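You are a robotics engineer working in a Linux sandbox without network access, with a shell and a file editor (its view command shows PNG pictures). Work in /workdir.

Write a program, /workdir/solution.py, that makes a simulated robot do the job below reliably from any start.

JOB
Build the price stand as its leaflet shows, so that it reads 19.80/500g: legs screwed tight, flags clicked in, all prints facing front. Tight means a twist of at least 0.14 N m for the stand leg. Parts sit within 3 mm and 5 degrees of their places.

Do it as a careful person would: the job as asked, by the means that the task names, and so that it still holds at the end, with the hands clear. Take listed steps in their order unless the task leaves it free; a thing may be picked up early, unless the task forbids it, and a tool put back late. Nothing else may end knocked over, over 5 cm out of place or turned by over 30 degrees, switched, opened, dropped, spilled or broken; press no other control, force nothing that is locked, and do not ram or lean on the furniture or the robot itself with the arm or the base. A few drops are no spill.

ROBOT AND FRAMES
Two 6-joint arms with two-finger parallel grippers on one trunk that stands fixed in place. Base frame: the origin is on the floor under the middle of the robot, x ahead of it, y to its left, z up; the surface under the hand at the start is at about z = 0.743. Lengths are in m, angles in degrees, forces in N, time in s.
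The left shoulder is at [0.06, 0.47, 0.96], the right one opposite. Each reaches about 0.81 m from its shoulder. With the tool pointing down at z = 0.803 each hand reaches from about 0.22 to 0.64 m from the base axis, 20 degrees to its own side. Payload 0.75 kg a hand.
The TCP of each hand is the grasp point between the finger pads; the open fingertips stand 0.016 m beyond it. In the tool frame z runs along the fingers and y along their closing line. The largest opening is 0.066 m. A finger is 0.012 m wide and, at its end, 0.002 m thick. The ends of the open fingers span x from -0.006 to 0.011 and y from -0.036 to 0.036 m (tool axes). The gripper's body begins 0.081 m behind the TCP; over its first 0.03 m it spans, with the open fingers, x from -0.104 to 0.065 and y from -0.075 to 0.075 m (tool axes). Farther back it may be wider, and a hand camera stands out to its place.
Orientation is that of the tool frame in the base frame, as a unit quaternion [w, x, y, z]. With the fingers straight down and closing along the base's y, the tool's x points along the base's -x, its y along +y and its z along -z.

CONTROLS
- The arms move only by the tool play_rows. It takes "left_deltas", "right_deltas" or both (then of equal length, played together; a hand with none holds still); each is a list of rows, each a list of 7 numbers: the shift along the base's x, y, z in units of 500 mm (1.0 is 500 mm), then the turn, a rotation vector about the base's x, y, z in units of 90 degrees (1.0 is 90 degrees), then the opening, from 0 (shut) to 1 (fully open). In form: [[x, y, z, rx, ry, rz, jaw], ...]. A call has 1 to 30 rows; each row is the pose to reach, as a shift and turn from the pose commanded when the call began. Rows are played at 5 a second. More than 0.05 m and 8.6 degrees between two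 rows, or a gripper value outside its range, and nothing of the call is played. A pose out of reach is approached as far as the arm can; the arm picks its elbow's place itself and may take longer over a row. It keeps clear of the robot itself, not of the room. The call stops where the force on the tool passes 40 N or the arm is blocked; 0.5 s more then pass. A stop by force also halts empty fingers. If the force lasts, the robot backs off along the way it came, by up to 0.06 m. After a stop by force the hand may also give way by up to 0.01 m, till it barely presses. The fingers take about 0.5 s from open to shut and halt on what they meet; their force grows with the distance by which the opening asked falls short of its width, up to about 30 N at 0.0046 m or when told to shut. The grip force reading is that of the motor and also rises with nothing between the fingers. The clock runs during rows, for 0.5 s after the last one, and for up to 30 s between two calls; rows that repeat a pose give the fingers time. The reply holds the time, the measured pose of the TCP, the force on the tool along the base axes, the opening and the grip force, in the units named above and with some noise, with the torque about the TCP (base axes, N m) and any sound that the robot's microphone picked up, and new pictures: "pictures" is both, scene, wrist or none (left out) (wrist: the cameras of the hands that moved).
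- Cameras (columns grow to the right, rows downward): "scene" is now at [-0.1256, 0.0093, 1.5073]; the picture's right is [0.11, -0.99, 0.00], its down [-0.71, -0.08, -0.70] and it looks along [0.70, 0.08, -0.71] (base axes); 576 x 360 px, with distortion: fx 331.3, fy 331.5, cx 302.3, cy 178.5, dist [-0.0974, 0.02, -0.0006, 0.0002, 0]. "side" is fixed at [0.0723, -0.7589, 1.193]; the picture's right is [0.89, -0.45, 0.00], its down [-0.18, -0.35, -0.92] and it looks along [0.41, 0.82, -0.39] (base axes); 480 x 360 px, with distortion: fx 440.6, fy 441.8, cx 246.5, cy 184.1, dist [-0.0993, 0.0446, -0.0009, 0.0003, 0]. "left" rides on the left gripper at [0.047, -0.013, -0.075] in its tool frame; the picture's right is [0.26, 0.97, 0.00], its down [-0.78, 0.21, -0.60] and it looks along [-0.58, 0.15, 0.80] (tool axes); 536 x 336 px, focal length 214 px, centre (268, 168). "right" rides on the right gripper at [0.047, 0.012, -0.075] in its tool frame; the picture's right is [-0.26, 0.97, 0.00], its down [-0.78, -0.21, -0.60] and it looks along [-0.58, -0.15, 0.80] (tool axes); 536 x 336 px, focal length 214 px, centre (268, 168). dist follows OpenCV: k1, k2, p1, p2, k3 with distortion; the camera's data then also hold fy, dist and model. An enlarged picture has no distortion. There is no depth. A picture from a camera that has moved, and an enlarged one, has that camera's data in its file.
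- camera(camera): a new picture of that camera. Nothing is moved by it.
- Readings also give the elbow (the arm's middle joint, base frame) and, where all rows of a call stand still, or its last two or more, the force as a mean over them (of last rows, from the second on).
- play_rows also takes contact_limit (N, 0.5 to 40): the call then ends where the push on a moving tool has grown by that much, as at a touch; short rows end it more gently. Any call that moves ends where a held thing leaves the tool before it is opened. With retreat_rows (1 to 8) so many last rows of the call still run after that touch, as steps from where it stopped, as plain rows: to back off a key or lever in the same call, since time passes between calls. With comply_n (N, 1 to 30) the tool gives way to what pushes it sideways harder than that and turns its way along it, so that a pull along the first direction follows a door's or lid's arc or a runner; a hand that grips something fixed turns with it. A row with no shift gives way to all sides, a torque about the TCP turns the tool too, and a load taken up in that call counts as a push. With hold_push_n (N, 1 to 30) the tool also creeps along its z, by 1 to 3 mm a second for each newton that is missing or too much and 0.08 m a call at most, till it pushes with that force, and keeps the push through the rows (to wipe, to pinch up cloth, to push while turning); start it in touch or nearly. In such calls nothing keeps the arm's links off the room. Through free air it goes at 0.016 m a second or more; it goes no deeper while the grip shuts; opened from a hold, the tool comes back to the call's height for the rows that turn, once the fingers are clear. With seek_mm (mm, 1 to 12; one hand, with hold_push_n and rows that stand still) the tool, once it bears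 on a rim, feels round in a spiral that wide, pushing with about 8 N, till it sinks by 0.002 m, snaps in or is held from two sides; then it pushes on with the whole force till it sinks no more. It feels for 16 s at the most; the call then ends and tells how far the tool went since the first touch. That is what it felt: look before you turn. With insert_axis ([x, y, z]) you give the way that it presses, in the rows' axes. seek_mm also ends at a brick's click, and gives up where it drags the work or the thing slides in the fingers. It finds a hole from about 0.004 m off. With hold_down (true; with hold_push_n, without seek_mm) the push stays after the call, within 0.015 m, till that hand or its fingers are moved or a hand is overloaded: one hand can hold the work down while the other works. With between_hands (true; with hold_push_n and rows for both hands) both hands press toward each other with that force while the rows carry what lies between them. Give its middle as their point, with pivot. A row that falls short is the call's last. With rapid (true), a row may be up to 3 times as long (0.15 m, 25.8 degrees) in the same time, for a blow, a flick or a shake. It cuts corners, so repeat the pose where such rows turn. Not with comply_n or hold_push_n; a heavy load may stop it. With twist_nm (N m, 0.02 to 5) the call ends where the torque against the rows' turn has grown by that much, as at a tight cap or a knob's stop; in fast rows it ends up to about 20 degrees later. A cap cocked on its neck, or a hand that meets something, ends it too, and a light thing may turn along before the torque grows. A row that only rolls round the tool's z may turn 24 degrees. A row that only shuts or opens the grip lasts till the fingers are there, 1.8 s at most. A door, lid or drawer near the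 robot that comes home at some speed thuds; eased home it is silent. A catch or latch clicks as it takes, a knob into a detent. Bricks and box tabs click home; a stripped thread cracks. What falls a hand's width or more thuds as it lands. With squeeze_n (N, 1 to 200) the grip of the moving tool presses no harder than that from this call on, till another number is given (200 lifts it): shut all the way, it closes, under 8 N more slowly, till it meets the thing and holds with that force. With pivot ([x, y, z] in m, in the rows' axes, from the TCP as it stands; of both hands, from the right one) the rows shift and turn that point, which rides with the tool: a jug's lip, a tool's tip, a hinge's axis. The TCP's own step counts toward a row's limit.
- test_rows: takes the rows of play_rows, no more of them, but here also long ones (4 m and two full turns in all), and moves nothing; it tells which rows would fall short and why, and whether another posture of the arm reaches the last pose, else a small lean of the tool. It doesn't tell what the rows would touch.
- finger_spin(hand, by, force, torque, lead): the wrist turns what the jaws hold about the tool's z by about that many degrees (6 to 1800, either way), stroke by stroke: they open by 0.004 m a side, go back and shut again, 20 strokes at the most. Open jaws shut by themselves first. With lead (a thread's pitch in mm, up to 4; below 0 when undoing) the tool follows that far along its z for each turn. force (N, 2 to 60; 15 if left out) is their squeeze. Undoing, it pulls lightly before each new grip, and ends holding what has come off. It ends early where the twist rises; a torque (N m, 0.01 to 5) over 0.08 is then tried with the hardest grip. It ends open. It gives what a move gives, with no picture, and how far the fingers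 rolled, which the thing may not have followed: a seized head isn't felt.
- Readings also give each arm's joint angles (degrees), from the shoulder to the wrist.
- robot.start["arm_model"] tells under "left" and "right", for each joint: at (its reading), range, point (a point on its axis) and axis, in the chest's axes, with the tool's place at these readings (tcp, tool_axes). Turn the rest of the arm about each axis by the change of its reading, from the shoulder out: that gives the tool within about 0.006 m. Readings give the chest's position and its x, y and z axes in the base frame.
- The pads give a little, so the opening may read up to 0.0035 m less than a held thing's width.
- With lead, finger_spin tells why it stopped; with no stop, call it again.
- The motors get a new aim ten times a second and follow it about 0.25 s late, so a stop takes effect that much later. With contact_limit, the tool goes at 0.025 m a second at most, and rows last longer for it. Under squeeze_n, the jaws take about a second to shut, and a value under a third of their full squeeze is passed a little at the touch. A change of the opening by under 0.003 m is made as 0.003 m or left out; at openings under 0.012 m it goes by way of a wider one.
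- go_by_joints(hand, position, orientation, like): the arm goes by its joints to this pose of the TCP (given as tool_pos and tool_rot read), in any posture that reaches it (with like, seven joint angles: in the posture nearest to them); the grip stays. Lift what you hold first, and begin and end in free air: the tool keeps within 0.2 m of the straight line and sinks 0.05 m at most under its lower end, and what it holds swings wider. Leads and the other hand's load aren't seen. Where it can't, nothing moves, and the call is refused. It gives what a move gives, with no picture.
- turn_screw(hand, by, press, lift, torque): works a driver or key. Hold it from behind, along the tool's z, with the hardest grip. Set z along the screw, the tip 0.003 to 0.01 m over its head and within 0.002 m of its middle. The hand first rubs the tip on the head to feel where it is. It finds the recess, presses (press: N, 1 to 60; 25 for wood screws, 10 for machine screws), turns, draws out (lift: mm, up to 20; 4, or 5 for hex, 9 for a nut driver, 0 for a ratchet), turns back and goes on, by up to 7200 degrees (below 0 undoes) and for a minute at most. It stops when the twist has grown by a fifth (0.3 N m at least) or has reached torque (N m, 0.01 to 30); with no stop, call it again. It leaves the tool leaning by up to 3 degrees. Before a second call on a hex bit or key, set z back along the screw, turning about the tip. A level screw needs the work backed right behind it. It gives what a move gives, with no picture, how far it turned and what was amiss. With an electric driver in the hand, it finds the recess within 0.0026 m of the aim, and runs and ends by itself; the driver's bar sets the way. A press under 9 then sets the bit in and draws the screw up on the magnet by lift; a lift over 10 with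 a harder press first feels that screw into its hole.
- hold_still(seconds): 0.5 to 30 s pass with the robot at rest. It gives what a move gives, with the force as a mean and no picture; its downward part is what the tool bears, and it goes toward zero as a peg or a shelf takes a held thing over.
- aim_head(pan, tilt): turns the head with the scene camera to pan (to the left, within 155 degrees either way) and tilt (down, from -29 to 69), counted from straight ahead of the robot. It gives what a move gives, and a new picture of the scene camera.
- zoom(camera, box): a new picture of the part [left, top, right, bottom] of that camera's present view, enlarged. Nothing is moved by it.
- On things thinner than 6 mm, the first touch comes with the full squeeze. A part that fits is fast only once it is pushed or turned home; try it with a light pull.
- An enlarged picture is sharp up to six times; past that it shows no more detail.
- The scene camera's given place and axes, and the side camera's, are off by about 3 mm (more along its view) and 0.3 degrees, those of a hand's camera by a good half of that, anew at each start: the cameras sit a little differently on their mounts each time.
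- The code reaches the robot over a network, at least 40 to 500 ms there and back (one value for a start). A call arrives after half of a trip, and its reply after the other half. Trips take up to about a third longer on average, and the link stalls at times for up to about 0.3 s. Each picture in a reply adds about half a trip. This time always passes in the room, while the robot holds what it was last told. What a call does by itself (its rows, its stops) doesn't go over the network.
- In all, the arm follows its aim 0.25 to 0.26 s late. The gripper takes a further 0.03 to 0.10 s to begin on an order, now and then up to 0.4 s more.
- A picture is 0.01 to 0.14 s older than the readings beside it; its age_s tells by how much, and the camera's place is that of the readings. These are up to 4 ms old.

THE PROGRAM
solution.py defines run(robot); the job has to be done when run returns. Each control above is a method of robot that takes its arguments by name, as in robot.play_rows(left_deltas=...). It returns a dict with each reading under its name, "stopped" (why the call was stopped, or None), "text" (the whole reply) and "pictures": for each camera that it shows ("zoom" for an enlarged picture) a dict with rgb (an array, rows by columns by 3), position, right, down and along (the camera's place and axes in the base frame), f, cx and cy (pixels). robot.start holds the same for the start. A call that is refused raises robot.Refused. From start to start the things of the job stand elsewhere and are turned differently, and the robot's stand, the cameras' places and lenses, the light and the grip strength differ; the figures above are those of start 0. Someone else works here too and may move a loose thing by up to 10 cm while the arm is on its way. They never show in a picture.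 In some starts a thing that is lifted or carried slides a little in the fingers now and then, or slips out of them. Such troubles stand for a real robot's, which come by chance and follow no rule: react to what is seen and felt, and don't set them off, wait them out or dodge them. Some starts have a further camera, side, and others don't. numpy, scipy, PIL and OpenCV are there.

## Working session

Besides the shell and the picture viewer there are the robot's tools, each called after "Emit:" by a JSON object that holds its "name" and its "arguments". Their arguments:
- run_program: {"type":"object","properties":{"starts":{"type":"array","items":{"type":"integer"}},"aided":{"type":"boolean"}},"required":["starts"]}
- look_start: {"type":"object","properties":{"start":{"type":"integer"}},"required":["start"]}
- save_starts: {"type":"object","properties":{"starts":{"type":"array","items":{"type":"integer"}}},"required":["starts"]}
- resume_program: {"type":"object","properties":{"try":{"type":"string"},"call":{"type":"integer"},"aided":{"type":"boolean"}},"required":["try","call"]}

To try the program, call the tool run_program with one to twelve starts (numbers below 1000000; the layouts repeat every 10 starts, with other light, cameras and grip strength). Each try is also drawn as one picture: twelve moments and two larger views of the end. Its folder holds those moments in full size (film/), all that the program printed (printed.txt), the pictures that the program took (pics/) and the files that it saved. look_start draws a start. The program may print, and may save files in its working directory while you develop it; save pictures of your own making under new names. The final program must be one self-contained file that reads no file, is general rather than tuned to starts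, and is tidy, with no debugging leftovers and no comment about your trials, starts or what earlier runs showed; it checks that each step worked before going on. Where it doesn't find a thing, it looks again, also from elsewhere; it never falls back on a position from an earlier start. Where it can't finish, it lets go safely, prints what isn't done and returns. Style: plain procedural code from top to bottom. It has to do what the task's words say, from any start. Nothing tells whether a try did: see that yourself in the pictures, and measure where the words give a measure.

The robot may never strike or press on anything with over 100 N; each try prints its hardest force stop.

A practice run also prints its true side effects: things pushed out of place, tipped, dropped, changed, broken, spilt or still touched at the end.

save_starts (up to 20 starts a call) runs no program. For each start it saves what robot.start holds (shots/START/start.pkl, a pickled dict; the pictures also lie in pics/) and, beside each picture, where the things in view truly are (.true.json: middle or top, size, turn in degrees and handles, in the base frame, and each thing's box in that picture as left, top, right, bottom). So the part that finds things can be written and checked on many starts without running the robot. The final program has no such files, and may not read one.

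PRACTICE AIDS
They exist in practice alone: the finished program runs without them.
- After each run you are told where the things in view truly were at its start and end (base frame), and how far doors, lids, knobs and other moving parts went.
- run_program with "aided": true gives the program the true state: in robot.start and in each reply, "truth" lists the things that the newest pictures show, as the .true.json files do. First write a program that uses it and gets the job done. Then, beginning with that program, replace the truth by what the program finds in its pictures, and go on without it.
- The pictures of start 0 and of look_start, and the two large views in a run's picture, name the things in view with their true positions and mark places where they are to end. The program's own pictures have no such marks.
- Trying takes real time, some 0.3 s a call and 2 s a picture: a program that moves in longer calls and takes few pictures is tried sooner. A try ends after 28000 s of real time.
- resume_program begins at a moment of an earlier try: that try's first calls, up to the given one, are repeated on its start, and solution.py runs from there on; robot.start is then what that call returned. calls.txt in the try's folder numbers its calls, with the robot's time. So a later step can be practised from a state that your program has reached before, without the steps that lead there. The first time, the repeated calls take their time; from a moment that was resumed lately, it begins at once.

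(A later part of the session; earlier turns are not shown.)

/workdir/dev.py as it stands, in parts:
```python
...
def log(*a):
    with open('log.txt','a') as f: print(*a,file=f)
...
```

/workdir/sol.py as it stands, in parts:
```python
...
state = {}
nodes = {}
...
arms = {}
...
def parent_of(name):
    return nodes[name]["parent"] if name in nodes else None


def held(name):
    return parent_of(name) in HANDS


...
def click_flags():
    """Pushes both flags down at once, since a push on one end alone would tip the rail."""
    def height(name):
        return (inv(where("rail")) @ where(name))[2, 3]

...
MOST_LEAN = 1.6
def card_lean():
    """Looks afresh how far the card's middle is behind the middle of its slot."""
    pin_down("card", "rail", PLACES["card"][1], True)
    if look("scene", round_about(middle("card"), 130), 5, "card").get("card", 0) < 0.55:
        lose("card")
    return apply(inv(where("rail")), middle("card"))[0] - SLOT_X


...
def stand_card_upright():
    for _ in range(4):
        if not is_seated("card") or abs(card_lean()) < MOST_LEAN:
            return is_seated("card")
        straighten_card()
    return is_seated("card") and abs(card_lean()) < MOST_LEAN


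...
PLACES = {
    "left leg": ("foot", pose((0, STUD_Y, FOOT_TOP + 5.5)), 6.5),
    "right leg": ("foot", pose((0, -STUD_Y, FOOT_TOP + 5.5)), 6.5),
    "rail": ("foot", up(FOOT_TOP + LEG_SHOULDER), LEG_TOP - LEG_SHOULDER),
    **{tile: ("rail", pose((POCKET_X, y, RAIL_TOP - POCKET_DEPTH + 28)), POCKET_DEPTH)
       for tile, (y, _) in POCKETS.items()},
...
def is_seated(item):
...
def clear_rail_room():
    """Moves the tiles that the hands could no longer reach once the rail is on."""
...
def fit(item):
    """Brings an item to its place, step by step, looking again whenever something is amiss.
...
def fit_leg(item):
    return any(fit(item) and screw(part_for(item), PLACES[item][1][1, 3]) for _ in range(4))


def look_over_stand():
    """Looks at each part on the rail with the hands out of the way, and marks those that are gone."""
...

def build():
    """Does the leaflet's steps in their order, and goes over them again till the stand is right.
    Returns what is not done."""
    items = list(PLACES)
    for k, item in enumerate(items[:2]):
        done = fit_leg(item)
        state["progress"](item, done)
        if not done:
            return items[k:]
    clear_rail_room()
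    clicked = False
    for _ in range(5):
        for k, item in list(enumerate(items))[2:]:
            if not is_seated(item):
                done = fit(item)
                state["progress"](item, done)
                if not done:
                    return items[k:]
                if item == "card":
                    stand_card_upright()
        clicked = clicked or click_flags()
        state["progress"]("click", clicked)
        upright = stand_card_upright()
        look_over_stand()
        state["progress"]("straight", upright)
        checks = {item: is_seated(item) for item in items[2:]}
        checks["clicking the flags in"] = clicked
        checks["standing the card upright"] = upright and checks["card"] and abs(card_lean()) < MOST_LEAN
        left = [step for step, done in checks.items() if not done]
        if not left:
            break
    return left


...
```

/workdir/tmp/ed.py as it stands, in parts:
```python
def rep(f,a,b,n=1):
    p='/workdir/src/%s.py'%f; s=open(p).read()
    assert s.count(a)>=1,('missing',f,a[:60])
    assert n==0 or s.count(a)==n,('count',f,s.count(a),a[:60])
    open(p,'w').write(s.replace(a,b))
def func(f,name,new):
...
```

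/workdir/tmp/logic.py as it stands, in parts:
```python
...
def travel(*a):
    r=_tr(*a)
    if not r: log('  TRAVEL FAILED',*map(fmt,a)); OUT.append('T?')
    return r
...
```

```bash
cd /workdir && sleep 420; cat tmp/rnd_a.txt tmp/rnd_b.txt; cat tmp/logic.py
```

```text
0 ok grips 21   43s
2 ok grips 19   25s
4 ok grips 22   61s
6 ok grips 18   51s
8 ok grips 23   61s
10 ok grips 19  tile30_7>[118. -39.  28.] 39s
12 ok grips 19  tile30_3>[ -13. -174.    5.] 35s
14 ok grips 21  leg_1>[-70. 166.   0.] 43s
16 ok grips 20   44s
18 ok grips 22   37s
1 ok grips 22   59s
3 ok grips 22   93s
5 ok grips 23   59s
7 ok grips 17   25s
9 ok grips 16   17s
11 ok grips 21  tile30_5>[-136. -109.   28.] 46s
13 ok grips 22  tile30_3>[-117.  -85.   28.] 65s
15 ok grips 21  tile30_3>[  43. -115.   28.] 41s
17 ok grips 17  rail>[ 79. -36.   0.] 18s
"""kinematic dry run: perfect robot, no vision"""
from dev import *
import os, traceback
os.makedirs('/workdir/tmp/w',exist_ok=True)
class Bot:
    n=0; Refused=ValueError
    def hold_still(s,**k): return {}
def setup(s):
    st,no,pa,ar=pickle.load(open('/workdir/data/found%d.pkl'%s,'rb'))
    for a,b in ((state,st),(nodes,no),(parts,pa),(arms,ar)): a.clear(); a.update(b)
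    state.update(daring=False,robot=Bot(),snaps=0,knocks=0,search=False,reply=dict(clock=0),progress=lambda i,d:(log('PROGRESS',i,d),OUT.append('%s%s'%(i.replace(' ','')[:5],'' if d or i=='straight' else '!!'))))
    for h in HANDS:
        T=pose((270,430*SIDE[h],1090))@turn(EY,180*DEG); sol.note_joints(h,joints_for(h,T)); arms[h].update(held=None,opening=66,jaw=66,command=None,aim=None,trim=np.zeros(6)); nodes[h]['T']=np.eye(4)
OUT=[]; EXPECT=[0]; PLACE={}
def send(commands,**o):
    state['robot'].n+=1; state['reply']['clock']+=1+0.2*len(list(commands.values())[0])
    for h,c in commands.items():
        q=joints_for(h,c[-1]); assert joint_room(q)>-5*DEG,q/DEG
        sol.note_joints(h,q)
        if not arms[h]['held'] or arms[h]['jaw']>0: arms[h]['opening']=arms[h]['jaw']
    if 'twist_nm' in o:
        for n in parts:
            if parent_of(n)=='foot' and n.startswith('leg') and np.linalg.norm(middle(n)-where(list(commands)[0])[:3,3])<60: nodes[n]['T'][2,3]=12.5
        return 'torque'
    if len(commands)==2: state['snaps']+=1
def set_jaw(h,o,**k):
    arms[h]['jaw']=float(np.clip(o,0,66)); arms[h]['opening']=arms[h]['jaw'] or EXPECT[0]-1
sol.send=send; sol.set_jaw=set_jaw; sol.command_for=lambda h,q,*a,**k: links(h,q)[6]
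sol.look=lambda *a,**k:{}; sol.all_in_place=lambda: True; sol.tighten=lambda h,a:0.2 if EXPECT[0]==18 else 0.3
def survey(*a,**k):
    for h in HANDS: sol.park(h)
    state['search']=False
sol.survey=survey
_grip,_screw,_put,_let=sol.grip,sol.wind,sol.put,sol.let_go
def grip(n,step,*a): EXPECT[0]=step['width']; OUT.append(step['hand'][0]); return _grip(n,step,*a)
def screw(*a): EXPECT[0]=a[2]['width']; r=_screw(*a); OUT.append('w%.1f'%r); return r
def put(n,parent,place,depth): PLACE[n]=place; return _put(n,parent,place,depth)
def let_go(n,*a):
    _let(n,*a)
    if n in PLACE: nodes[n]['T']=PLACE.pop(n).copy()
    elif n in('star','round'): nodes[n]['T']=PLACES[n][1]@up(-1.6)
sol.grip,sol.wind,sol.put,sol.let_go=grip,screw,put,let_go
_click,_str=sol.click_flags,sol.straighten_card
LEAN=[0]
def click():
    r=_click(); LEAN[0]=3.3; return r
def straighten():
    n=state['robot'].n; _str()
    if state['robot'].n>n+3: LEAN[0]=0; OUT.append('S')
def look(cam,pts,most=6,last=None):
    if last=='card' and parent_of('card')=='rail': nodes['card']['T']=PLACES['card'][1]@turn(EY,LEAN[0]*DEG)
    return {last:1}
sol.look=look
sol.click_flags,sol.straighten_card=click,straighten
hook_moves(); trace('lose','plan','grip','put','screw','click_flags','set_aside','clear_way','fit')
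_tr=sol.travel
def travel(*a):
    r=_tr(*a)
    if not r: log('  TRAVEL FAILED',*map(fmt,a)); OUT.append('T?')
    return r
sol.travel=travel
if __name__=='__main__':
    for s in [int(a) for a in sys.argv[1:]] or range(30,40):
        os.makedirs('/workdir/tmp/w/%d'%s,exist_ok=True); os.chdir('/workdir/tmp/w/%d'%s); open('log.txt','w'); setup(s); OUT.clear(); t=time.time()
        try: OUT.append(str(sol.build()))
        except Exception: print(traceback.format_exc()[-700:])
        print(s,' '.join(OUT),'%.0fs'%(time.time()-t),flush=True)
```

```bash
cd /workdir && sleep 570; cat tmp/rnd_a.txt tmp/rnd_b.txt | grep -v " ok " ; wc -l tmp/rnd_?.txt; cat dev.py | head -150
```

```text
  26 tmp/rnd_a.txt
  23 tmp/rnd_b.txt
  49 total
"""dev helpers: truth, drawing"""
import re, sys, json, glob, pickle, time
sys.path.insert(0,'/workdir')
import numpy as np, cv2
import sol
from sol import *
np.set_printoptions(precision=2,suppress=True,linewidth=200)
NAMES={'tile rail':('rail','rail'),'yuan tile':('yuan','tile30'),'number one tile':('one','tile30'),'number nine tile':('nine','tile30'),'point tile':('point','tile16'),
 'number eight tile':('eight','tile30'),'number zero tile':('zero','tile30'),'weight tile':('weight','tile44'),'red name card':('card','card'),'orange star flag':('star','star'),
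 'green round flag':('round','round'),'number five tile':('five','tile30'),'number three tile':('three','tile30'),'number seven tile':('seven','tile30'),'stand foot':('foot','foot')}
def truth_things(s):
    seen={}
    for f in glob.glob(f'/workdir/shots/{s%10}/pics/*.true.json')+glob.glob(f'/workdir/shots/{s%10+10}/pics/*.true.json'):
        for t in json.load(open(f))['things']:
            n=t['name']
            if n=='stand leg': n='leg L' if t['centre'][1]>[x for x in (-0.01,-0.01,0.04,-0.01,0.09,-0.11,-0.01,-0.04,0.09,0.09)][s%10] else 'leg R'
            seen[n]=t
    return seen
def truth_board(s):
    c=truth_things(s)['red name card']['centre']; return np.array([c[0]*1000-140,c[1]*1000,751])
def truth_parts(s):
    """approximate poses in board frame (lying/leaning orientation only approximate)"""
    th=truth_things(s); o=truth_board(s); out={}
    for n,t in th.items():
        if n not in NAMES and not n.startswith('leg'): continue
        name,kind=NAMES.get(n,(n,'leg')); c=np.array(t['centre'])*1000-o
        R=turn(EZ,(t['yaw']+90)*DEG)
        if t['tilt']>5: R=R@turn(EY,t['tilt']*DEG)
        out[name]=(kind,pose(c)@R@pose(-SHAPES[kind]['centre']))
    for name,kind,T in (('foot','foot',pose((-25,0,0))),('seven','tile30',pose((116,225,29))),('three','tile30',pose((-58,225,29))),('five','tile30',pose((-116,-225,29)))):
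        out.setdefault(name,(kind,T))
    return out
def save(im,f='/workdir/tmp/a.png'): cv2.imwrite(f,np.ascontiguousarray(im[...,::-1]))
def overlay(view,sc=2,names=None):
    im=cv2.resize((255*(view['rgb']/255.)**0.7).astype(np.uint8),None,fx=sc,fy=sc,interpolation=cv2.INTER_CUBIC)
    for n in names or parts:
        e=seen_edges(view,printed_shape(n),where(n),solids([n]),most=900)
        if len(e)<3: continue
        px,nr,_=edge_lines(view,e,np.zeros(3)); r,st=nearest_edges(view,px,nr,1.2)
        for p,a in zip(px,r):
            x,y=((p+0.5)*sc).astype(int); im[max(y-1,0):y+1,max(x-1,0):x+1]=(0,255,0) if abs(a)<1.2 else (255,0,255)
    return im
def grid(ims,cols):
    h=max(i.shape[0] for i in ims); w=max(i.shape[1] for i in ims); ims=[np.pad(i,((0,h-i.shape[0]),(0,w-i.shape[1]),(0,0))) for i in ims]
    while len(ims)%cols: ims.append(ims[0]*0)
    return np.vstack([np.hstack(ims[i:i+cols]) for i in range(0,len(ims),cols)])
def six(T): return np.r_[T[:3,3],rotvec(T[:3,:3])/DEG]
def sd(name,other='board',centre=None): return np.sqrt(np.diag(doubt(name,other,middle(name) if centre is None else centre)))/LOOSE
class Fake:
    def __init__(s,start): s.start=start
def setup_truth(s,start=None,robot=None,spread=1.0):
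    start=start or pickle.load(open(f'/workdir/shots/{s}/start.pkl','rb')); begin(robot or Fake(start))
    nodes['base']['T']=pose(-truth_board(s)); loosen('base',np.array([3,3,2,.05*DEG,.05*DEG,.5*DEG]),np.eye(4))
    for n,(k,T) in truth_parts(s).items(): put_part(n,k,T,LOOSE*spread)
class Rec:
    """records all calls"""
    def __init__(s,robot): s.robot=robot; s.start=robot.start; s.Refused=robot.Refused; s.log=[]; s.n=0
    def __getattr__(s,name):
        def call(**kw):
            s.n+=1
            r=getattr(s.robot,name)(**kw)
            for l in r.get('text','').split('\n'):
                if l and not re.match(r'(left_|right_|clock|chest|head pan|(left|right) joints allow)',l) and name not in('zoom','camera','aim_head'): log('   TEXT',s.n,l[:200])
            return r
        return call
    def dump(s): pickle.dump((s.start,s.log),open('log.pkl','wb'))
VIEWS=[]; SNAP=[True]
def hook_views(out='ov'):
    import os; os.makedirs(out,exist_ok=True); orig=sol.track_all
    def track_all(view,last=None):
        n=state['robot'].n
        if SNAP[0]: pickle.dump((state['cov'].astype(np.float32),nodes,parts,arms,{k:view[k] for k in('f','cx','cy','camera')},last),open('%s/%04d.pkl'%(out,n),'wb'))
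        f=orig(view,last)
        names=[k for k in parts if known(k) and k in f and k!='board']
        cv2.imwrite('%s/%04d_%s.jpg'%(out,n,view['camera'].split()[0]),overlay(view,1.5,names or ['board'])[...,::-1],[cv2.IMWRITE_JPEG_QUALITY,88])
        log('  look',n,view['camera'].split()[0],' '.join('%s%s %.2f'%('*'*(k==last),k.replace(' ','_'),x) for k,x in f.items()))
        return f
    sol.track_all=track_all
def log(*a):
    with open('log.txt','a') as f: print(*a,file=f)
def fmt(x):
    if isinstance(x,np.ndarray) and x.shape==(4,4): return str(six(x).round(1))
    if isinstance(x,dict): return '{%s}'%' '.join('%s=%s'%(k,fmt(v)) for k,v in x.items() if k in('hand','tool','width','cost','final','target','kind','rest','mark'))
    if isinstance(x,(list,tuple)): return '[%s]'%' '.join(map(fmt,x[:4]))
    if isinstance(x,np.ndarray): return str(x.round(2)) if x.size<8 else '..'
    return '%.2f'%x if isinstance(x,float) else str(x)
DEPTH=[0]
def trace(*names):
    for fn in names:
        def wrap(*a,_f=getattr(sol,fn),_n=fn,**k):
            t=time.process_time(); log('#'*(DEPTH[0]+1),state['robot'].n,'t=%.0f'%state['reply']['clock'],_n,*[fmt(x) for x in a if not(isinstance(x,dict) and 'rgb' in x)]); DEPTH[0]+=1
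            try: r=_f(*a,**k)
            finally: DEPTH[0]-=1
            if _n not in('lose','adopt'): log('#'*(DEPTH[0]+1),state['robot'].n,_n,'->',fmt(r),'cpu %.0f'%(time.process_time()-t))
            return r
        setattr(sol,fn,wrap)
def hook_moves():
    sol.print=lambda *a: log('>>',state['robot'].n,*map(fmt,a))
    orig=sol.follow
    def follow(hand,postures,*a,**k):
        r=orig(hand,postures,*a,**k); T=links(hand,postures[-1])[6]; A=links(hand,arms[hand]['q'])[6]; n=arms[hand]['held']; r0=r; r='' if r else 'STOPPED'
        log('  move',state['robot'].n,hand,len(postures),'miss',between(T,A,T[:3,3])[:3].round(1),'open %.1f'%arms[hand]['opening'],(fmt(where(n))+' inhand '+fmt(nodes[n]['T'])) if n in parts else '','trim',arms[hand]['trim'][:3].round(1),r)
        return r0
    sol.follow=follow
def dump_parts():
    for n in parts:
        if n!='board': log('   part',n,nodes[n]['parent'],fmt(nodes[n]['T']),'LOST'*parts[n]['lost'],list(TILES)[ROWS[parts[n]['kind']][parts[n]['prints'][ROWS[parts[n]['kind']]].max(1).argmax()]] if n.startswith('tile') else '')
def progress(item,done):
    log('PROGRESS',item,done,state['reply']['clock']); dump_parts(); checkpoint(item)
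def hooks():
    hook_views(); hook_moves(); trace('survey','lose','adopt','plan','grip','put','let_go','wind','put_back','straighten_card','card_lean','click_flags','set_aside','clear_way','fit')
    orig=sol.travel
    def travel(*a,**k):
        r=orig(*a,**k)
        if not r: log('  TRAVEL FAILED',*map(fmt,a))
        return r
    sol.travel=travel
def checkpoint(tag):
    st={k:v for k,v in state.items() if k not in('robot','progress')}; n=state['robot'].n
    pickle.dump((st,nodes,parts,arms,n),open('ck_%s.pkl'%tag.replace(' ',''),'wb')); log('CHECKPOINT',tag,n)
def restore(robot,f):
    st,no,pa,ar,n=pickle.load(open('/workdir/runs/'+f,'rb')); rec=Rec(robot); rec.n=n
    for a,b in ((state,st),(nodes,no),(parts,pa),(arms,ar)): a.clear(); a.update(b)
    state.setdefault('daring',False); state['robot']=rec; state['progress']=progress; return rec
def start_no():
    import os; return int(os.getcwd().split('start')[-1].split('_')[0])

def load_look(run,n):
    """state before look n of a run, and its view"""
    cov,no,pa,ar,v,last=pickle.load(open('/workdir/runs/%s/ov/%04d.pkl'%(run,n),'rb'))
    st=pickle.load(open('/workdir/runs/%s/ck_ready.pkl'%run,'rb'))[0]
    for a,b in ((state,st),(nodes,no),(parts,pa),(arms,ar)): a.clear(); a.update(b)
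    state['cov']=cov.astype(float); state.setdefault('daring',False); return picture_of(run,n,v),last
def picture_of(run,n,v):
    best=None
    for f in glob.glob('/workdir/runs/%s/pics/*_zoom.json'%run):
        k=int(f.split('/')[-1].split('_')[0])
        if n<=k<n+150:
            j=json.load(open(f))
            if abs(j['f']-v['f'])+abs(j['cx']-v['cx'])+abs(j['cy']-v['cy'])<0.3 and (best is None or k<best[0]): best=(k,f)
    return make_view(v['camera'],dict(v,rgb=cv2.imread(best[1][:-4]+'png')[...,::-1].copy()))
```

```bash
cd /workdir && ls runs/027_start137 runs/027_start137/film | head -60; for r in runs/027_* runs/026_* runs/025_*; do echo $r $(grep "part foot" $r/log.txt | sed -n '1p;$p' | awk '{$1="";$2="";$3=""; print}' | tr '\n' ' '); done; cat tmp/rnd_a.txt tmp/rnd_b.txt | grep -v " ok " ; wc -l tmp/rnd_?.txt
```

```text
runs/027_start137:
calls.txt
ck_card.pkl
ck_click.pkl
ck_eight.pkl
ck_leftleg.pkl
ck_nine.pkl
ck_one.pkl
ck_point.pkl
ck_rail.pkl
ck_ready.pkl
ck_rightleg.pkl
ck_round.pkl
ck_star.pkl
ck_straight.pkl
ck_weight.pkl
ck_yuan.pkl
ck_zero.pkl
film
film.png
log.txt
ov
pics
printed.txt
solution.py

runs/027_start137/film:
00_0s.png
01_50s.png
02_92s.png
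03_158s.png
04_228s.png
05_368s.png
06_508s.png
07_740s.png
08_866s.png
09_1075s.png
10_1260s.png
11_1501s.png
runs/027_start137 [-24.7 -0. 0. 0. 0. 0.1] [-30.9 1.9 0. 0. 0. 1.3]
runs/027_start139 [-24.7 -0.2 0. 0. 0. 0. ] [-28.6 1.1 0. 0. 0. -2.2]
runs/027_start140 [-24.7 0.1 0. 0. 0. 0.1] [-25.1 0.2 0. 0. 0. 0.1]
runs/027_start141 [-24.7 0. 0. 0. 0. 0. ] [-26. -0. 0. 0. 0. -0.2]
runs/027_start142 [-24.6 -0.1 0. 0. 0. 0. ] [-24.3 -0.4 0. 0. 0. -0.3]
runs/027_start143 [-24.8 0.1 0. 0. 0. 0. ] [-25.8 -0.5 0. 0. 0. -0.3]
runs/027_start146 [-24.7 0. 0. 0. 0. 0.1] [-25.6 -0.4 0. 0. 0. -0.3]
runs/027_start148 [-24.7 -0.1 0. 0. 0. -0.1] [-24.9 1.8 0. 0. 0. -1. ]
runs/026_start130 [-24.7 -0.1 0. 0. 0. 0. ] [-20.7 -0.6 0. 0. 0. 0.1]
runs/026_start131 [-24.8 -0. 0. 0. 0. 0. ] [-24.1 -0.2 0. 0. 0. -0.3]
runs/026_start132 [-24.6 -0.2 0. 0. 0. -0. ] [-23.7 -19.3 0. 0. 0. -0.2]
runs/026_start133 [-24.7 -0.1 0. 0. 0. -0.1] [-24.7 -1.1 0. 0. 0. -0.6]
runs/026_start134 [-24.7 -0.1 0. 0. 0. -0. ] [-25.5 0.4 0. 0. 0. -0.6]
runs/026_start135 [-24.7 0.2 0. 0. 0. -0. ] [-27.4 -1.1 0. 0. 0. 1.6]
runs/026_start136 [-24.6 0.1 0. 0. 0. 0.1] [-25. -1.2 0. 0. 0. -0.7]
runs/026_start138 [-24.5 -0.2 0. 0. 0. 0. ] [-25.6 0.9 0. 0. 0. -1.1]
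runs/025_start120 [-24.6 0.1 0. 0. 0. 0.1] [-23.6 0.3 0. 0. 0. -0.1]
runs/025_start121 [-24.7 0.1 0. 0. 0. 0. ] [-24.5 0. 0. 0. 0. -0.5]
runs/025_start122 [-24.7 -0.1 0. 0. 0. 0. ] [-24.2 0.1 0. 0. 0. 0.1]
runs/025_start123 [-24.7 0. 0. 0. 0. 0.1] [-25.3 -0.9 0. 0. 0. -0.8]
runs/025_start124 [-24.7 -0.1 0. 0. 0. -0. ] [-27.5 1.5 0. 0. 0. -1.8]
runs/025_start127 [-24.7 -0. 0. 0. 0. 0.1] [-28.1 1.6 0. 0. 0. 0.5]
runs/025_start128 [-24.6 -0.1 0. 0. 0. 0. ] [-25.1 0.4 0. 0. 0. -1.2]
runs/025_start129 [-24.8 -0.2 0. 0. 0. 0. ] [-27.4 1.5 0. 0. 0. -1. ]
  27 tmp/rnd_a.txt
  25 tmp/rnd_b.txt
  52 total
```

View /workdir/runs/027_start137/film.png

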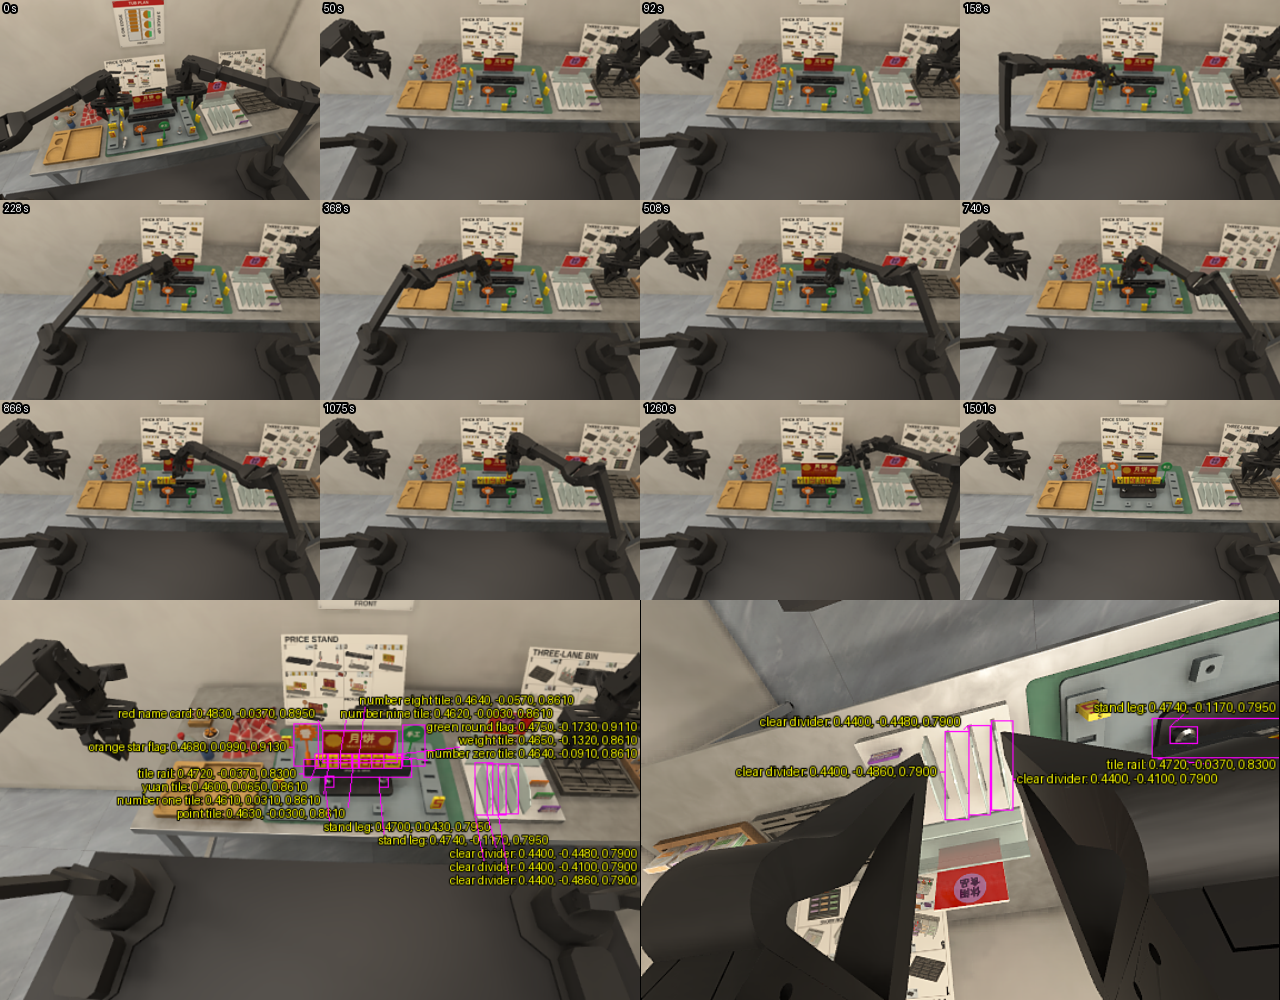

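View /workdir/start0/pics/000_scene.png

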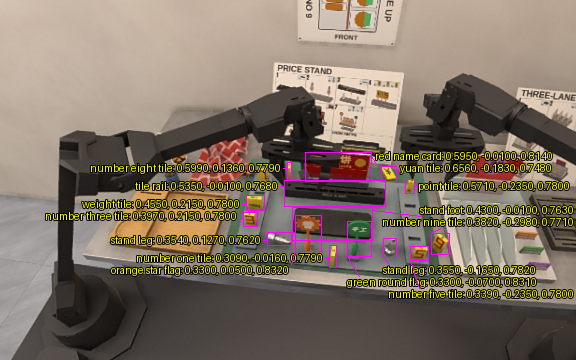

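```bash
cd /workdir && cp -r src tmp/src_ctx10a && awk 'length>100' sol.py | wc -l && awk 'length>110 {print FILENAME": "FNR": "$0}' src/p*.py; grep -n "print(" src/*.py; cat tmp/ed.py; cat tmp/rnd_a.txt tmp/rnd_b.txt | grep -v " ok " ; wc -l tmp/rnd_?.txt; python3 - <<'E'
import ast,re,collections
s=open('/workdir/sol.py').read(); t=ast.parse(s)
names=[n.name for n in t.body if isinstance(n,ast.FunctionDef)]
for n in t.body:
    if isinstance(n,ast.Assign):
        for x in ast.walk(n.targets[0]):
            if isinstance(x,ast.Name): names.append(x.id)
for n in names:
    c=len(re.findall(r'\b'+n+r'\b',s))
    if c<2: print('unused',n)
# unused locals / args
for f in ast.walk(t):
    if isinstance(f,ast.FunctionDef):
        st=collections.Counter(); ld=collections.Counter()
        for x in ast.walk(f):
            if isinstance(x,ast.Name): (st if isinstance(x.ctx,ast.Store) else ld)[x.id]+=1
        for a in f.args.args: st[a.arg]+=1
        u=[k for k in st if not ld[k] and k!='_']
        if u: print(f.name,u)
E
```

```text
63
src/p5.py: 234:         close = snap(camera, box_round(camera, round_about(apply(spot["T"], shape["centre"]), shape["radius"] + 15)))
src/p5.py: 291: NODES = dict(zip("abcdefgh", [(u, v) for v in (23.5, 7.1, -9.3) for u in (-9.2, 9.2)] + [(0, 23.5), (0, -9.3)]))
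src/p5.py: 298: ROWS = {kind: [k for k, tile in enumerate(TILES) if tile_kind(tile) == kind] for kind in map(tile_kind, TILES)}
src/p7.py: 124:             moved = bool(lift) and carry_out(other, lift) and park(lift["hand"]) and set_aside(name, keep_free)
src/p7.py: 137:             now, later = (first_grasps(name, obstacles([name, "rail"]) + more)[1].min() for more in ([], rail))
src/p7.py: 196:         if look("scene", round_about(middle(name), shape_of(name)["radius"] + 12), 5, name).get(name, 1) < 0.5:
src/p5.py:301:def draw_print(tile, height):
src/p5.py:328:PRINTS = {(tile, height): draw_print(tile, height) for tile in TILES for _, height in FACES}
src/p6.py:366:        print("twist", most)
src/p6.py:407:        print(name, "stroke", k, len(tools), arm["opening"], height, most)
src/p6.py:444:                print("push", force, state["snaps"], [height(n) for n in flags.values()])
src/p6.py:482:            print("lean in the fingers", lean)
src/p7.py:158:            print(item, name, "held" if held(name) else "take", step["hand"], step["final"], step["cost"])
src/p7.py:244:    print("Not done: " + ", ".join(left) if left else "The price stand is built.")
def rep(f,a,b,n=1):
    p='/workdir/src/%s.py'%f; s=open(p).read()
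    assert s.count(a)>=1,('missing',f,a[:60])
    assert n==0 or s.count(a)==n,('count',f,s.count(a),a[:60])
    open(p,'w').write(s.replace(a,b))
def func(f,name,new):
    import re
    p='/workdir/src/%s.py'%f; s=open(p).read()
    m=re.search(r'^def %s\(.*?(?=^\S|\Z)'%name,s[:],re.S|re.M) 
    i=s.index('def %s('%name); j=i+1
    m=re.search(r'\n\n\n(?=\S)',s[i:]); j=i+m.start() if m else len(s.rstrip('\n'))
    if not new.strip(): open(p,'w').write(s[:i]+s[j+3:]); return
    open(p,'w').write(s[:i]+new.strip('\n')+s[j:])
  27 tmp/rnd_a.txt
  25 tmp/rnd_b.txt
  52 total
```

```bash
cd /workdir; tail -n 4 tmp/rnd_a.txt tmp/rnd_b.txt; ps aux | grep rnd.py | head -4; grep -v "move" tmp/w/r54/log.txt | tail -5; grep -v move tmp/w/r51/log.txt | tail -5; grep -h "T?" tmp/rnd_?.txt
```

```text
==> tmp/rnd_a.txt <==
46 ok grips 19  tile30_4>[ -92. -118.   28.] 41s
48 ok grips 22  leg_1>[-124. -122.    0.] 38s
50 ok grips 19  tile30_5>[ 135. -153.    5.] 21s
52 ok grips 18  tile30_7>[-118. -107.    5.] leg_1>[-108.  177.    0.] 28s

==> tmp/rnd_b.txt <==
43 ok grips 21   66s
45 ok grips 21  rail>[ 99. -43.   0.] 38s
47 ok grips 16   13s
49 ok grips 17  tile30_3>[ 22. 121.  28.] 17s
agent    10397  0.0  0.0   4320  2672 ?        S    10:20   0:00 grep rnd.py
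## 122 grip -> True cpu 0
## 123 t=440 plan tile30 7 [-36.2  36.2 109.8   0.    0.   -1. ]
## 123 plan -> {hand=left tool=[-141.9 -140.    93.4  177.3    0.    31.3] width=10.00 cost=3.16 target=[-36.2  36.2 109.8   0.    0.   -1. ] final=True} cpu 0
>> 123 nine tile30 7 held left True 3.16
## 123 t=440 put tile30 7 rail [-9.  34.  47.8  0.   0.   0. ] 14.20
## 91 plan -> {hand=left tool=[ 59.6 139.6  21.1 -65.3 157.7   5.7] width=30.00 cost=20.14 target=[120.  160.    5.  -69.3  69.3  69.3] final=False} cpu 5
>> 91 one tile30 6 take left False 20.14
## 91 t=325 grip tile30 6 {hand=left tool=[ 59.6 139.6  21.1 -65.3 157.7   5.7] width=30.00 cost=20.14 target=[120.  160.    5.  -69.3  69.3  69.3] final=False} <function carry_out.<locals>.<lambda> at 0x7fb43fafff60>
## 95 grip -> True cpu 0
## 96 t=343 plan tile30 6 [-30.9  68.5 109.8   0.    0.    0.3]
19 ok grips 17 T?T?T?T?T?T? tile30_5>[-19. 151.   5.] 39s
```

```bash
cd /workdir && grep -n -B6 -A3 "TRAVEL FAILED" tmp/w/r19/log.txt | cut -c1-230 | head -70; cat tmp/rnd_a.txt tmp/rnd_b.txt | grep -v " ok " ; wc -l tmp/rnd_?.txt
```

```text
123-## 65 grip -> True cpu 0
124-  move 66 left 6 miss [0. 0. 0.] open 29.0 [-18.8 151.   40.1 -55.2  77.2  55.1] inhand [  17.     0.    24.5    0.  -120.    -0. ] trim [-0. -0. -0.] 
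125-## 66 t=243 plan tile30 5 [-36.3  65.8 109.8   0.    0.    0.3]
126-## 66 plan -> {hand=left tool=[ -10.   176.5   52.8   89.4 -125.2   24. ] width=30.00 cost=8.07 target=[-135.  130.   28.   -0.   -0.  -90.] final=False} cpu 1
127->> 66 one tile30 5 held left False 8.07
128-## 66 t=243 put tile30 5 board [-135.  130.   28.   -0.   -0.  -90.] 0
129:  TRAVEL FAILED left [-135.   142.7   74.9   90.7   90.7  -52.4]
130-## 66 put -> False cpu 2
131-## 66 t=243 plan tile30 5 [-36.3  65.8 109.8   0.    0.    0.3]
132-## 66 plan -> {hand=left tool=[ -10.   176.5   52.8   89.4 -125.2   24. ] width=30.00 cost=14.00 target=[120. 140.  28.   0.   0. -60.] final=False} cpu 1
133->> 66 one tile30 5 held left False 14.00
134-## 66 t=243 put tile30 5 board [120. 140.  28.   0.   0. -60.] 0
135:  TRAVEL FAILED left [113.6 151.   74.9  61.8 107.1 -35.7]
136-## 66 put -> False cpu 2
137-## 66 t=243 plan tile30 5 [-36.3  65.8 109.8   0.    0.    0.3]
138-## 66 plan -> {hand=left tool=[ -10.   176.5   52.8   89.4 -125.2   24. ] width=30.00 cost=14.07 target=[-135.  130.   28.   -0.   -0.  -90.] final=False} cpu 1
139->> 66 one tile30 5 held left False 14.07
140-## 66 t=243 put tile30 5 board [-135.  130.   28.   -0.   -0.  -90.] 0
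141:  TRAVEL FAILED left [-135.   142.7   74.9   90.7   90.7  -52.4]
142-## 66 put -> False cpu 2
143-## 66 t=243 plan tile30 5 [-36.3  65.8 109.8   0.    0.    0.3]
144-## 66 plan -> {hand=left tool=[ -10.   176.5   52.8   89.4 -125.2   24. ] width=30.00 cost=20.00 target=[120. 140.  28.   0.   0. -60.] final=False} cpu 1
145->> 66 one tile30 5 held left False 20.00
146-## 66 t=243 put tile30 5 board [120. 140.  28.   0.   0. -60.] 0
147:  TRAVEL FAILED left [113.6 151.   74.9  61.8 107.1 -35.7]
148-## 66 put -> False cpu 2
149-## 66 t=243 plan tile30 5 [-36.3  65.8 109.8   0.    0.    0.3]
150-## 66 plan -> {hand=left tool=[ -10.   176.5   52.8   89.4 -125.2   24. ] width=30.00 cost=20.07 target=[-135.  130.   28.   -0.   -0.  -90.] final=False} cpu 1
151->> 66 one tile30 5 held left False 20.07
152-## 66 t=243 put tile30 5 board [-135.  130.   28.   -0.   -0.  -90.] 0
153:  TRAVEL FAILED left [-135.   142.7   74.9   90.7   90.7  -52.4]
154-## 66 put -> False cpu 3
155-## 66 t=243 plan tile30 5 [-36.3  65.8 109.8   0.    0.    0.3]
156-## 66 plan -> {hand=left tool=[ -10.   176.5   52.8   89.4 -125.2   24. ] width=30.00 cost=26.00 target=[120. 140.  28.   0.   0. -60.] final=False} cpu 1
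157->> 66 one tile30 5 held left False 26.00
158-## 66 t=243 put tile30 5 board [120. 140.  28.   0.   0. -60.] 0
159:  TRAVEL FAILED left [113.6 151.   74.9  61.8 107.1 -35.7]
160-## 66 put -> False cpu 2
161-## 66 t=243 plan tile30 5 [-36.3  65.8 109.8   0.    0.    0.3]
162-## 66 plan -> {hand=left tool=[ -10.   176.5   52.8   89.4 -125.2   24. ] width=30.00 cost=26.07 target=[-135.  130.   28.   -0.   -0.  -90.] final=False} cpu 1
  27 tmp/rnd_a.txt
  25 tmp/rnd_b.txt
  52 total
```

```bash
cd /workdir && sed -n 112,124p tmp/w/r19/log.txt | cut -c1-230;  sed -n 162,175p tmp/w/r19/log.txt | cut -c1-230; sleep 120; cat tmp/rnd_a.txt tmp/rnd_b.txt | grep -v " ok " ; wc -l tmp/rnd_?.txt
```

```text
## 62 put -> True cpu 1
# 62 fit -> True cpu 2
PROGRESS yuan True
# 62 t=230 fit one
## 62 t=230 plan tile30 5 [-36.3  65.8 109.8   0.    0.    0.3]
## 62 plan -> {hand=left tool=[ -10.1  176.6   17.7   89.4 -125.2   24. ] width=30.00 cost=8.76 target=[-135.  130.   28.   -0.   -0.  -90.] final=False} cpu 1
>> 62 one tile30 5 take left False 8.76
## 62 t=230 grip tile30 5 {hand=left tool=[ -10.1  176.6   17.7   89.4 -125.2   24. ] width=30.00 cost=8.76 target=[-135.  130.   28.   -0.   -0.  -90.] final=False} <function carry_out.<locals>.<lambda> at 0x7fb43fafff60>
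  move 63 left 14 miss [ 0. -0.  0.] open 39.0  trim [0. 0. 0.] 
  move 64 left 5 miss [0. 0. 0.] open 39.0  trim [-0. -0. -0.] 
  move 65 left 3 miss [ 0.  0. -0.] open 39.0  trim [-0. -0. -0.] 
## 65 grip -> True cpu 0
  move 66 left 6 miss [0. 0. 0.] open 29.0 [-18.8 151.   40.1 -55.2  77.2  55.1] inhand [  17.     0.    24.5    0.  -120.    -0. ] trim [-0. -0. -0.] 
## 66 plan -> {hand=left tool=[ -10.   176.5   52.8   89.4 -125.2   24. ] width=30.00 cost=26.07 target=[-135.  130.   28.   -0.   -0.  -90.] final=False} cpu 1
>> 66 one tile30 5 held left False 26.07
## 66 t=243 put tile30 5 board [-135.  130.   28.   -0.   -0.  -90.] 0
  move 67 left 32 miss [ 0. -0.  0.] open 29.0 [-135.9  129.9   48.1   -0.2    0.   -90. ] inhand [  17.     0.    24.5    0.  -120.    -0. ] trim [0. 0. 0.] 
  move 68 left 4 miss [ 0. -0.  0.] open 29.0 [-135.1  130.    31.    -0.     0.   -90. ] inhand [  17.     0.    24.5    0.  -120.    -0. ] trim [-0.  0. -0.] 
  move 69 left 2 miss [ 0. -0.  0.] open 29.0 [-135.  130.   26.   -0.    0.  -90.] inhand [  17.     0.    24.5    0.  -120.    -0. ] trim [-0.  0. -0.] 
  move 71 left 6 miss [ 0.  0. -0.] open 39.0  trim [-0.  0. -0.] 
## 71 put -> True cpu 2
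## 71 t=260 plan tile30 5 [-36.3  65.8 109.8   0.    0.    0.3]
## 71 plan -> {hand=left tool=[-141.9  130.    58.4  177.3   -0.    31.3] width=10.00 cost=0.26 target=[-36.3  65.8 109.8   0.    0.    0.3] final=True} cpu 0
>> 71 one tile30 5 take left True 0.26
## 71 t=260 grip tile30 5 {hand=left tool=[-141.9  130.    58.4  177.3   -0.    31.3] width=10.00 cost=0.26 target=[-36.3  65.8 109.8   0.    0.    0.3] final=True} <function carry_out.<locals>.<lambda> at 0x7fb43fafff60>
  move 72 left 19 miss [ 0. -0.  0.] open 19.0  trim [0. 0. 0.] 
  move 73 left 5 miss [0. 0. 0.] open 19.0  trim [ 0.  0. -0.] 
  30 tmp/rnd_a.txt
  30 tmp/rnd_b.txt
  60 total
```

```bash
cd /workdir && for r in runs/02[0-7]_*; do grep -H "left the tool" $r/log.txt 2>/dev/null | head -3 | while read l; do n=$(echo $l | awk '{print $3}'); echo "$r call $n: $(grep -B12 "TEXT $n .*left the tool" $r/log.txt | grep -E "^#+ .* t=.* (grip|put|wind) " | tail -1 | cut -c1-70)"; done; done; ls -d runs/02[0-7]_* | wc -l
```

```text
runs/020_start100 call 367: ## 355 t=588 grip tile30 5 {hand=right tool=[ 135.2 -136.6   21.4  -64
runs/024_start116 call 658: ## 656 t=982 put tile30 7 board [  60.  -140.     5.    69.3  -69.3   
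runs/026_start131 call 95: ## 94 t=148 put leg 0 foot [ 0.  80.  17.5  0.   0.   0. ] 6.50
runs/026_start131 call 255: ## 242 t=455 grip leg 1 {hand=right tool=[  15.7 -161.1   19.4 -100.2 
runs/026_start133 call 586: ## 573 t=824 grip tile30 7 {hand=left tool=[  79.5  158.9   17.5   59.
runs/027_start148 call 53: ## 40 t=67 grip leg 0 {hand=left tool=[-96.2 172.   22.3  -2.5 176.6  
41
```

```bash
cd /workdir/tmp && cat > e10a.py <<'E'
from ed import *
rep('p6','        print("twist", most)\n','')
rep('p6','        print(name, "stroke", k, len(tools), arm["opening"], height, most)\n','')
rep('p6','                print("push", force, state["snaps"], [height(n) for n in flags.values()])\n','')
rep('p6','            print("lean in the fingers", lean)\n','')
rep('p7','            print(item, name, "held" if held(name) else "take", step["hand"], step["final"], step["cost"])\n','')
func('p7','build','''
def build():
    """Does the leaflet's steps in their order, and goes over them again till the stand is right.
    Returns what is not done."""
    items = list(PLACES)
    for k, item in enumerate(items[:2]):
        if not fit_leg(item):
            return items[k:]
    clear_rail_room()
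    clicked = False
    for _ in range(5):
        for k, item in list(enumerate(items))[2:]:
            if not is_seated(item):
                if not fit(item):
                    return items[k:]
                if item == "card":
                    stand_card_upright()
        clicked = clicked or click_flags()
        upright = stand_card_upright()
        look_over_stand()
        checks = {item: is_seated(item) for item in items[2:]}
        checks["clicking the flags in"] = clicked
        checks["standing the card upright"] = upright and checks["card"] and abs(card_lean()) < MOST_LEAN
        left = [step for step, done in checks.items() if not done]
        if not left:
            break
    return left
''')
E
python3 e10a.py && cd .. && python3 - <<'E'
s=open('dev.py').read()
s=s.replace("def hooks():\n","""def hook_progress(report):
    def after(fn,tag):
        def wrap(*a,_f=getattr(sol,fn)):
            r=_f(*a); t=tag(*a)
            if t: report(t,r)
            return r
        setattr(sol,fn,wrap)
    after('fit',lambda i:'' if i.endswith('leg') else i); after('fit_leg',lambda i:i); after('click_flags',lambda:'click'); after('look_over_stand',lambda:'straight')
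def hook_screw():
    _t,_s=sol.tighten,sol.stroke
    def tighten(*a):
        r=_t(*a); log('>> twist %.2f'%r); return r
    def stroke(h,tools,**k):
        r=_s(h,tools,**k)
        if k: log('>> stroke',state['robot'].n,len(tools),r,'open %.1f'%arms[h]['opening'],[round(nodes[n]['T'][2,3]-12,1) for n in parts if parent_of(n)=='foot' and n!='rail'])
        return r
    sol.tighten,sol.stroke=tighten,stroke
def hooks():
    hook_screw()
""")
s=s.replace("    orig=sol.travel\n    def travel(*a,**k):\n        r=orig(*a,**k)\n        if not r: log('  TRAVEL FAILED',*map(fmt,a))\n        return r\n    sol.travel=travel\n","    orig=sol.travel\n    def travel(*a,**k):\n        r=orig(*a,**k)\n        if not r: log('  TRAVEL FAILED',*map(fmt,a))\n        return r\n    sol.travel=travel; hook_progress(progress)\n")
open('dev.py','w').write(s)
s=open('tmp/logic.py').read()
s=s.replace("sol.travel=travel\n","sol.travel=travel; hook_progress(lambda i,d: state['progress'](i,d))\n")
open('tmp/logic.py','w').write(s)
E
./py tmp/logic.py 38 39; ./py tmp/d7.py 30 | tail -5
```

```text
38 l l w0.2 w0.3 leftl r w0.2 w0.3 right r l l rail r l yuan l one l nine r l point l eight r r r zero l weigh l card l star r round l r click S strai [] 36s
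39 l w0.2 w0.3 leftl r w0.2 w0.3 right l rail l yuan l one r nine r l point l eight r zero l weigh l card l star r round l r click S strai [] 14s
scene {} missing ['tile30'] weak ['card/boa 0.99/0.75/1.57', 'leg/lyi 0.94/0.78/1.59', 'leg/lyi 0.84/0.62/1.36']
left camera {'card': np.float64(0.72), 'leg 1': np.float64(0.74)} missing ['tile30'] weak []
right camera {} missing ['tile30'] weak []
left camera {} missing [] weak []
30 yuan:0/0/25 one:0/0/3 nine:0/1/8 point:0/0/17 eight:0/0/1 zero:1/1/5 weight:0/0/6 three:0/0/12 five:0/0/12 seven:0/0/23 33s
```

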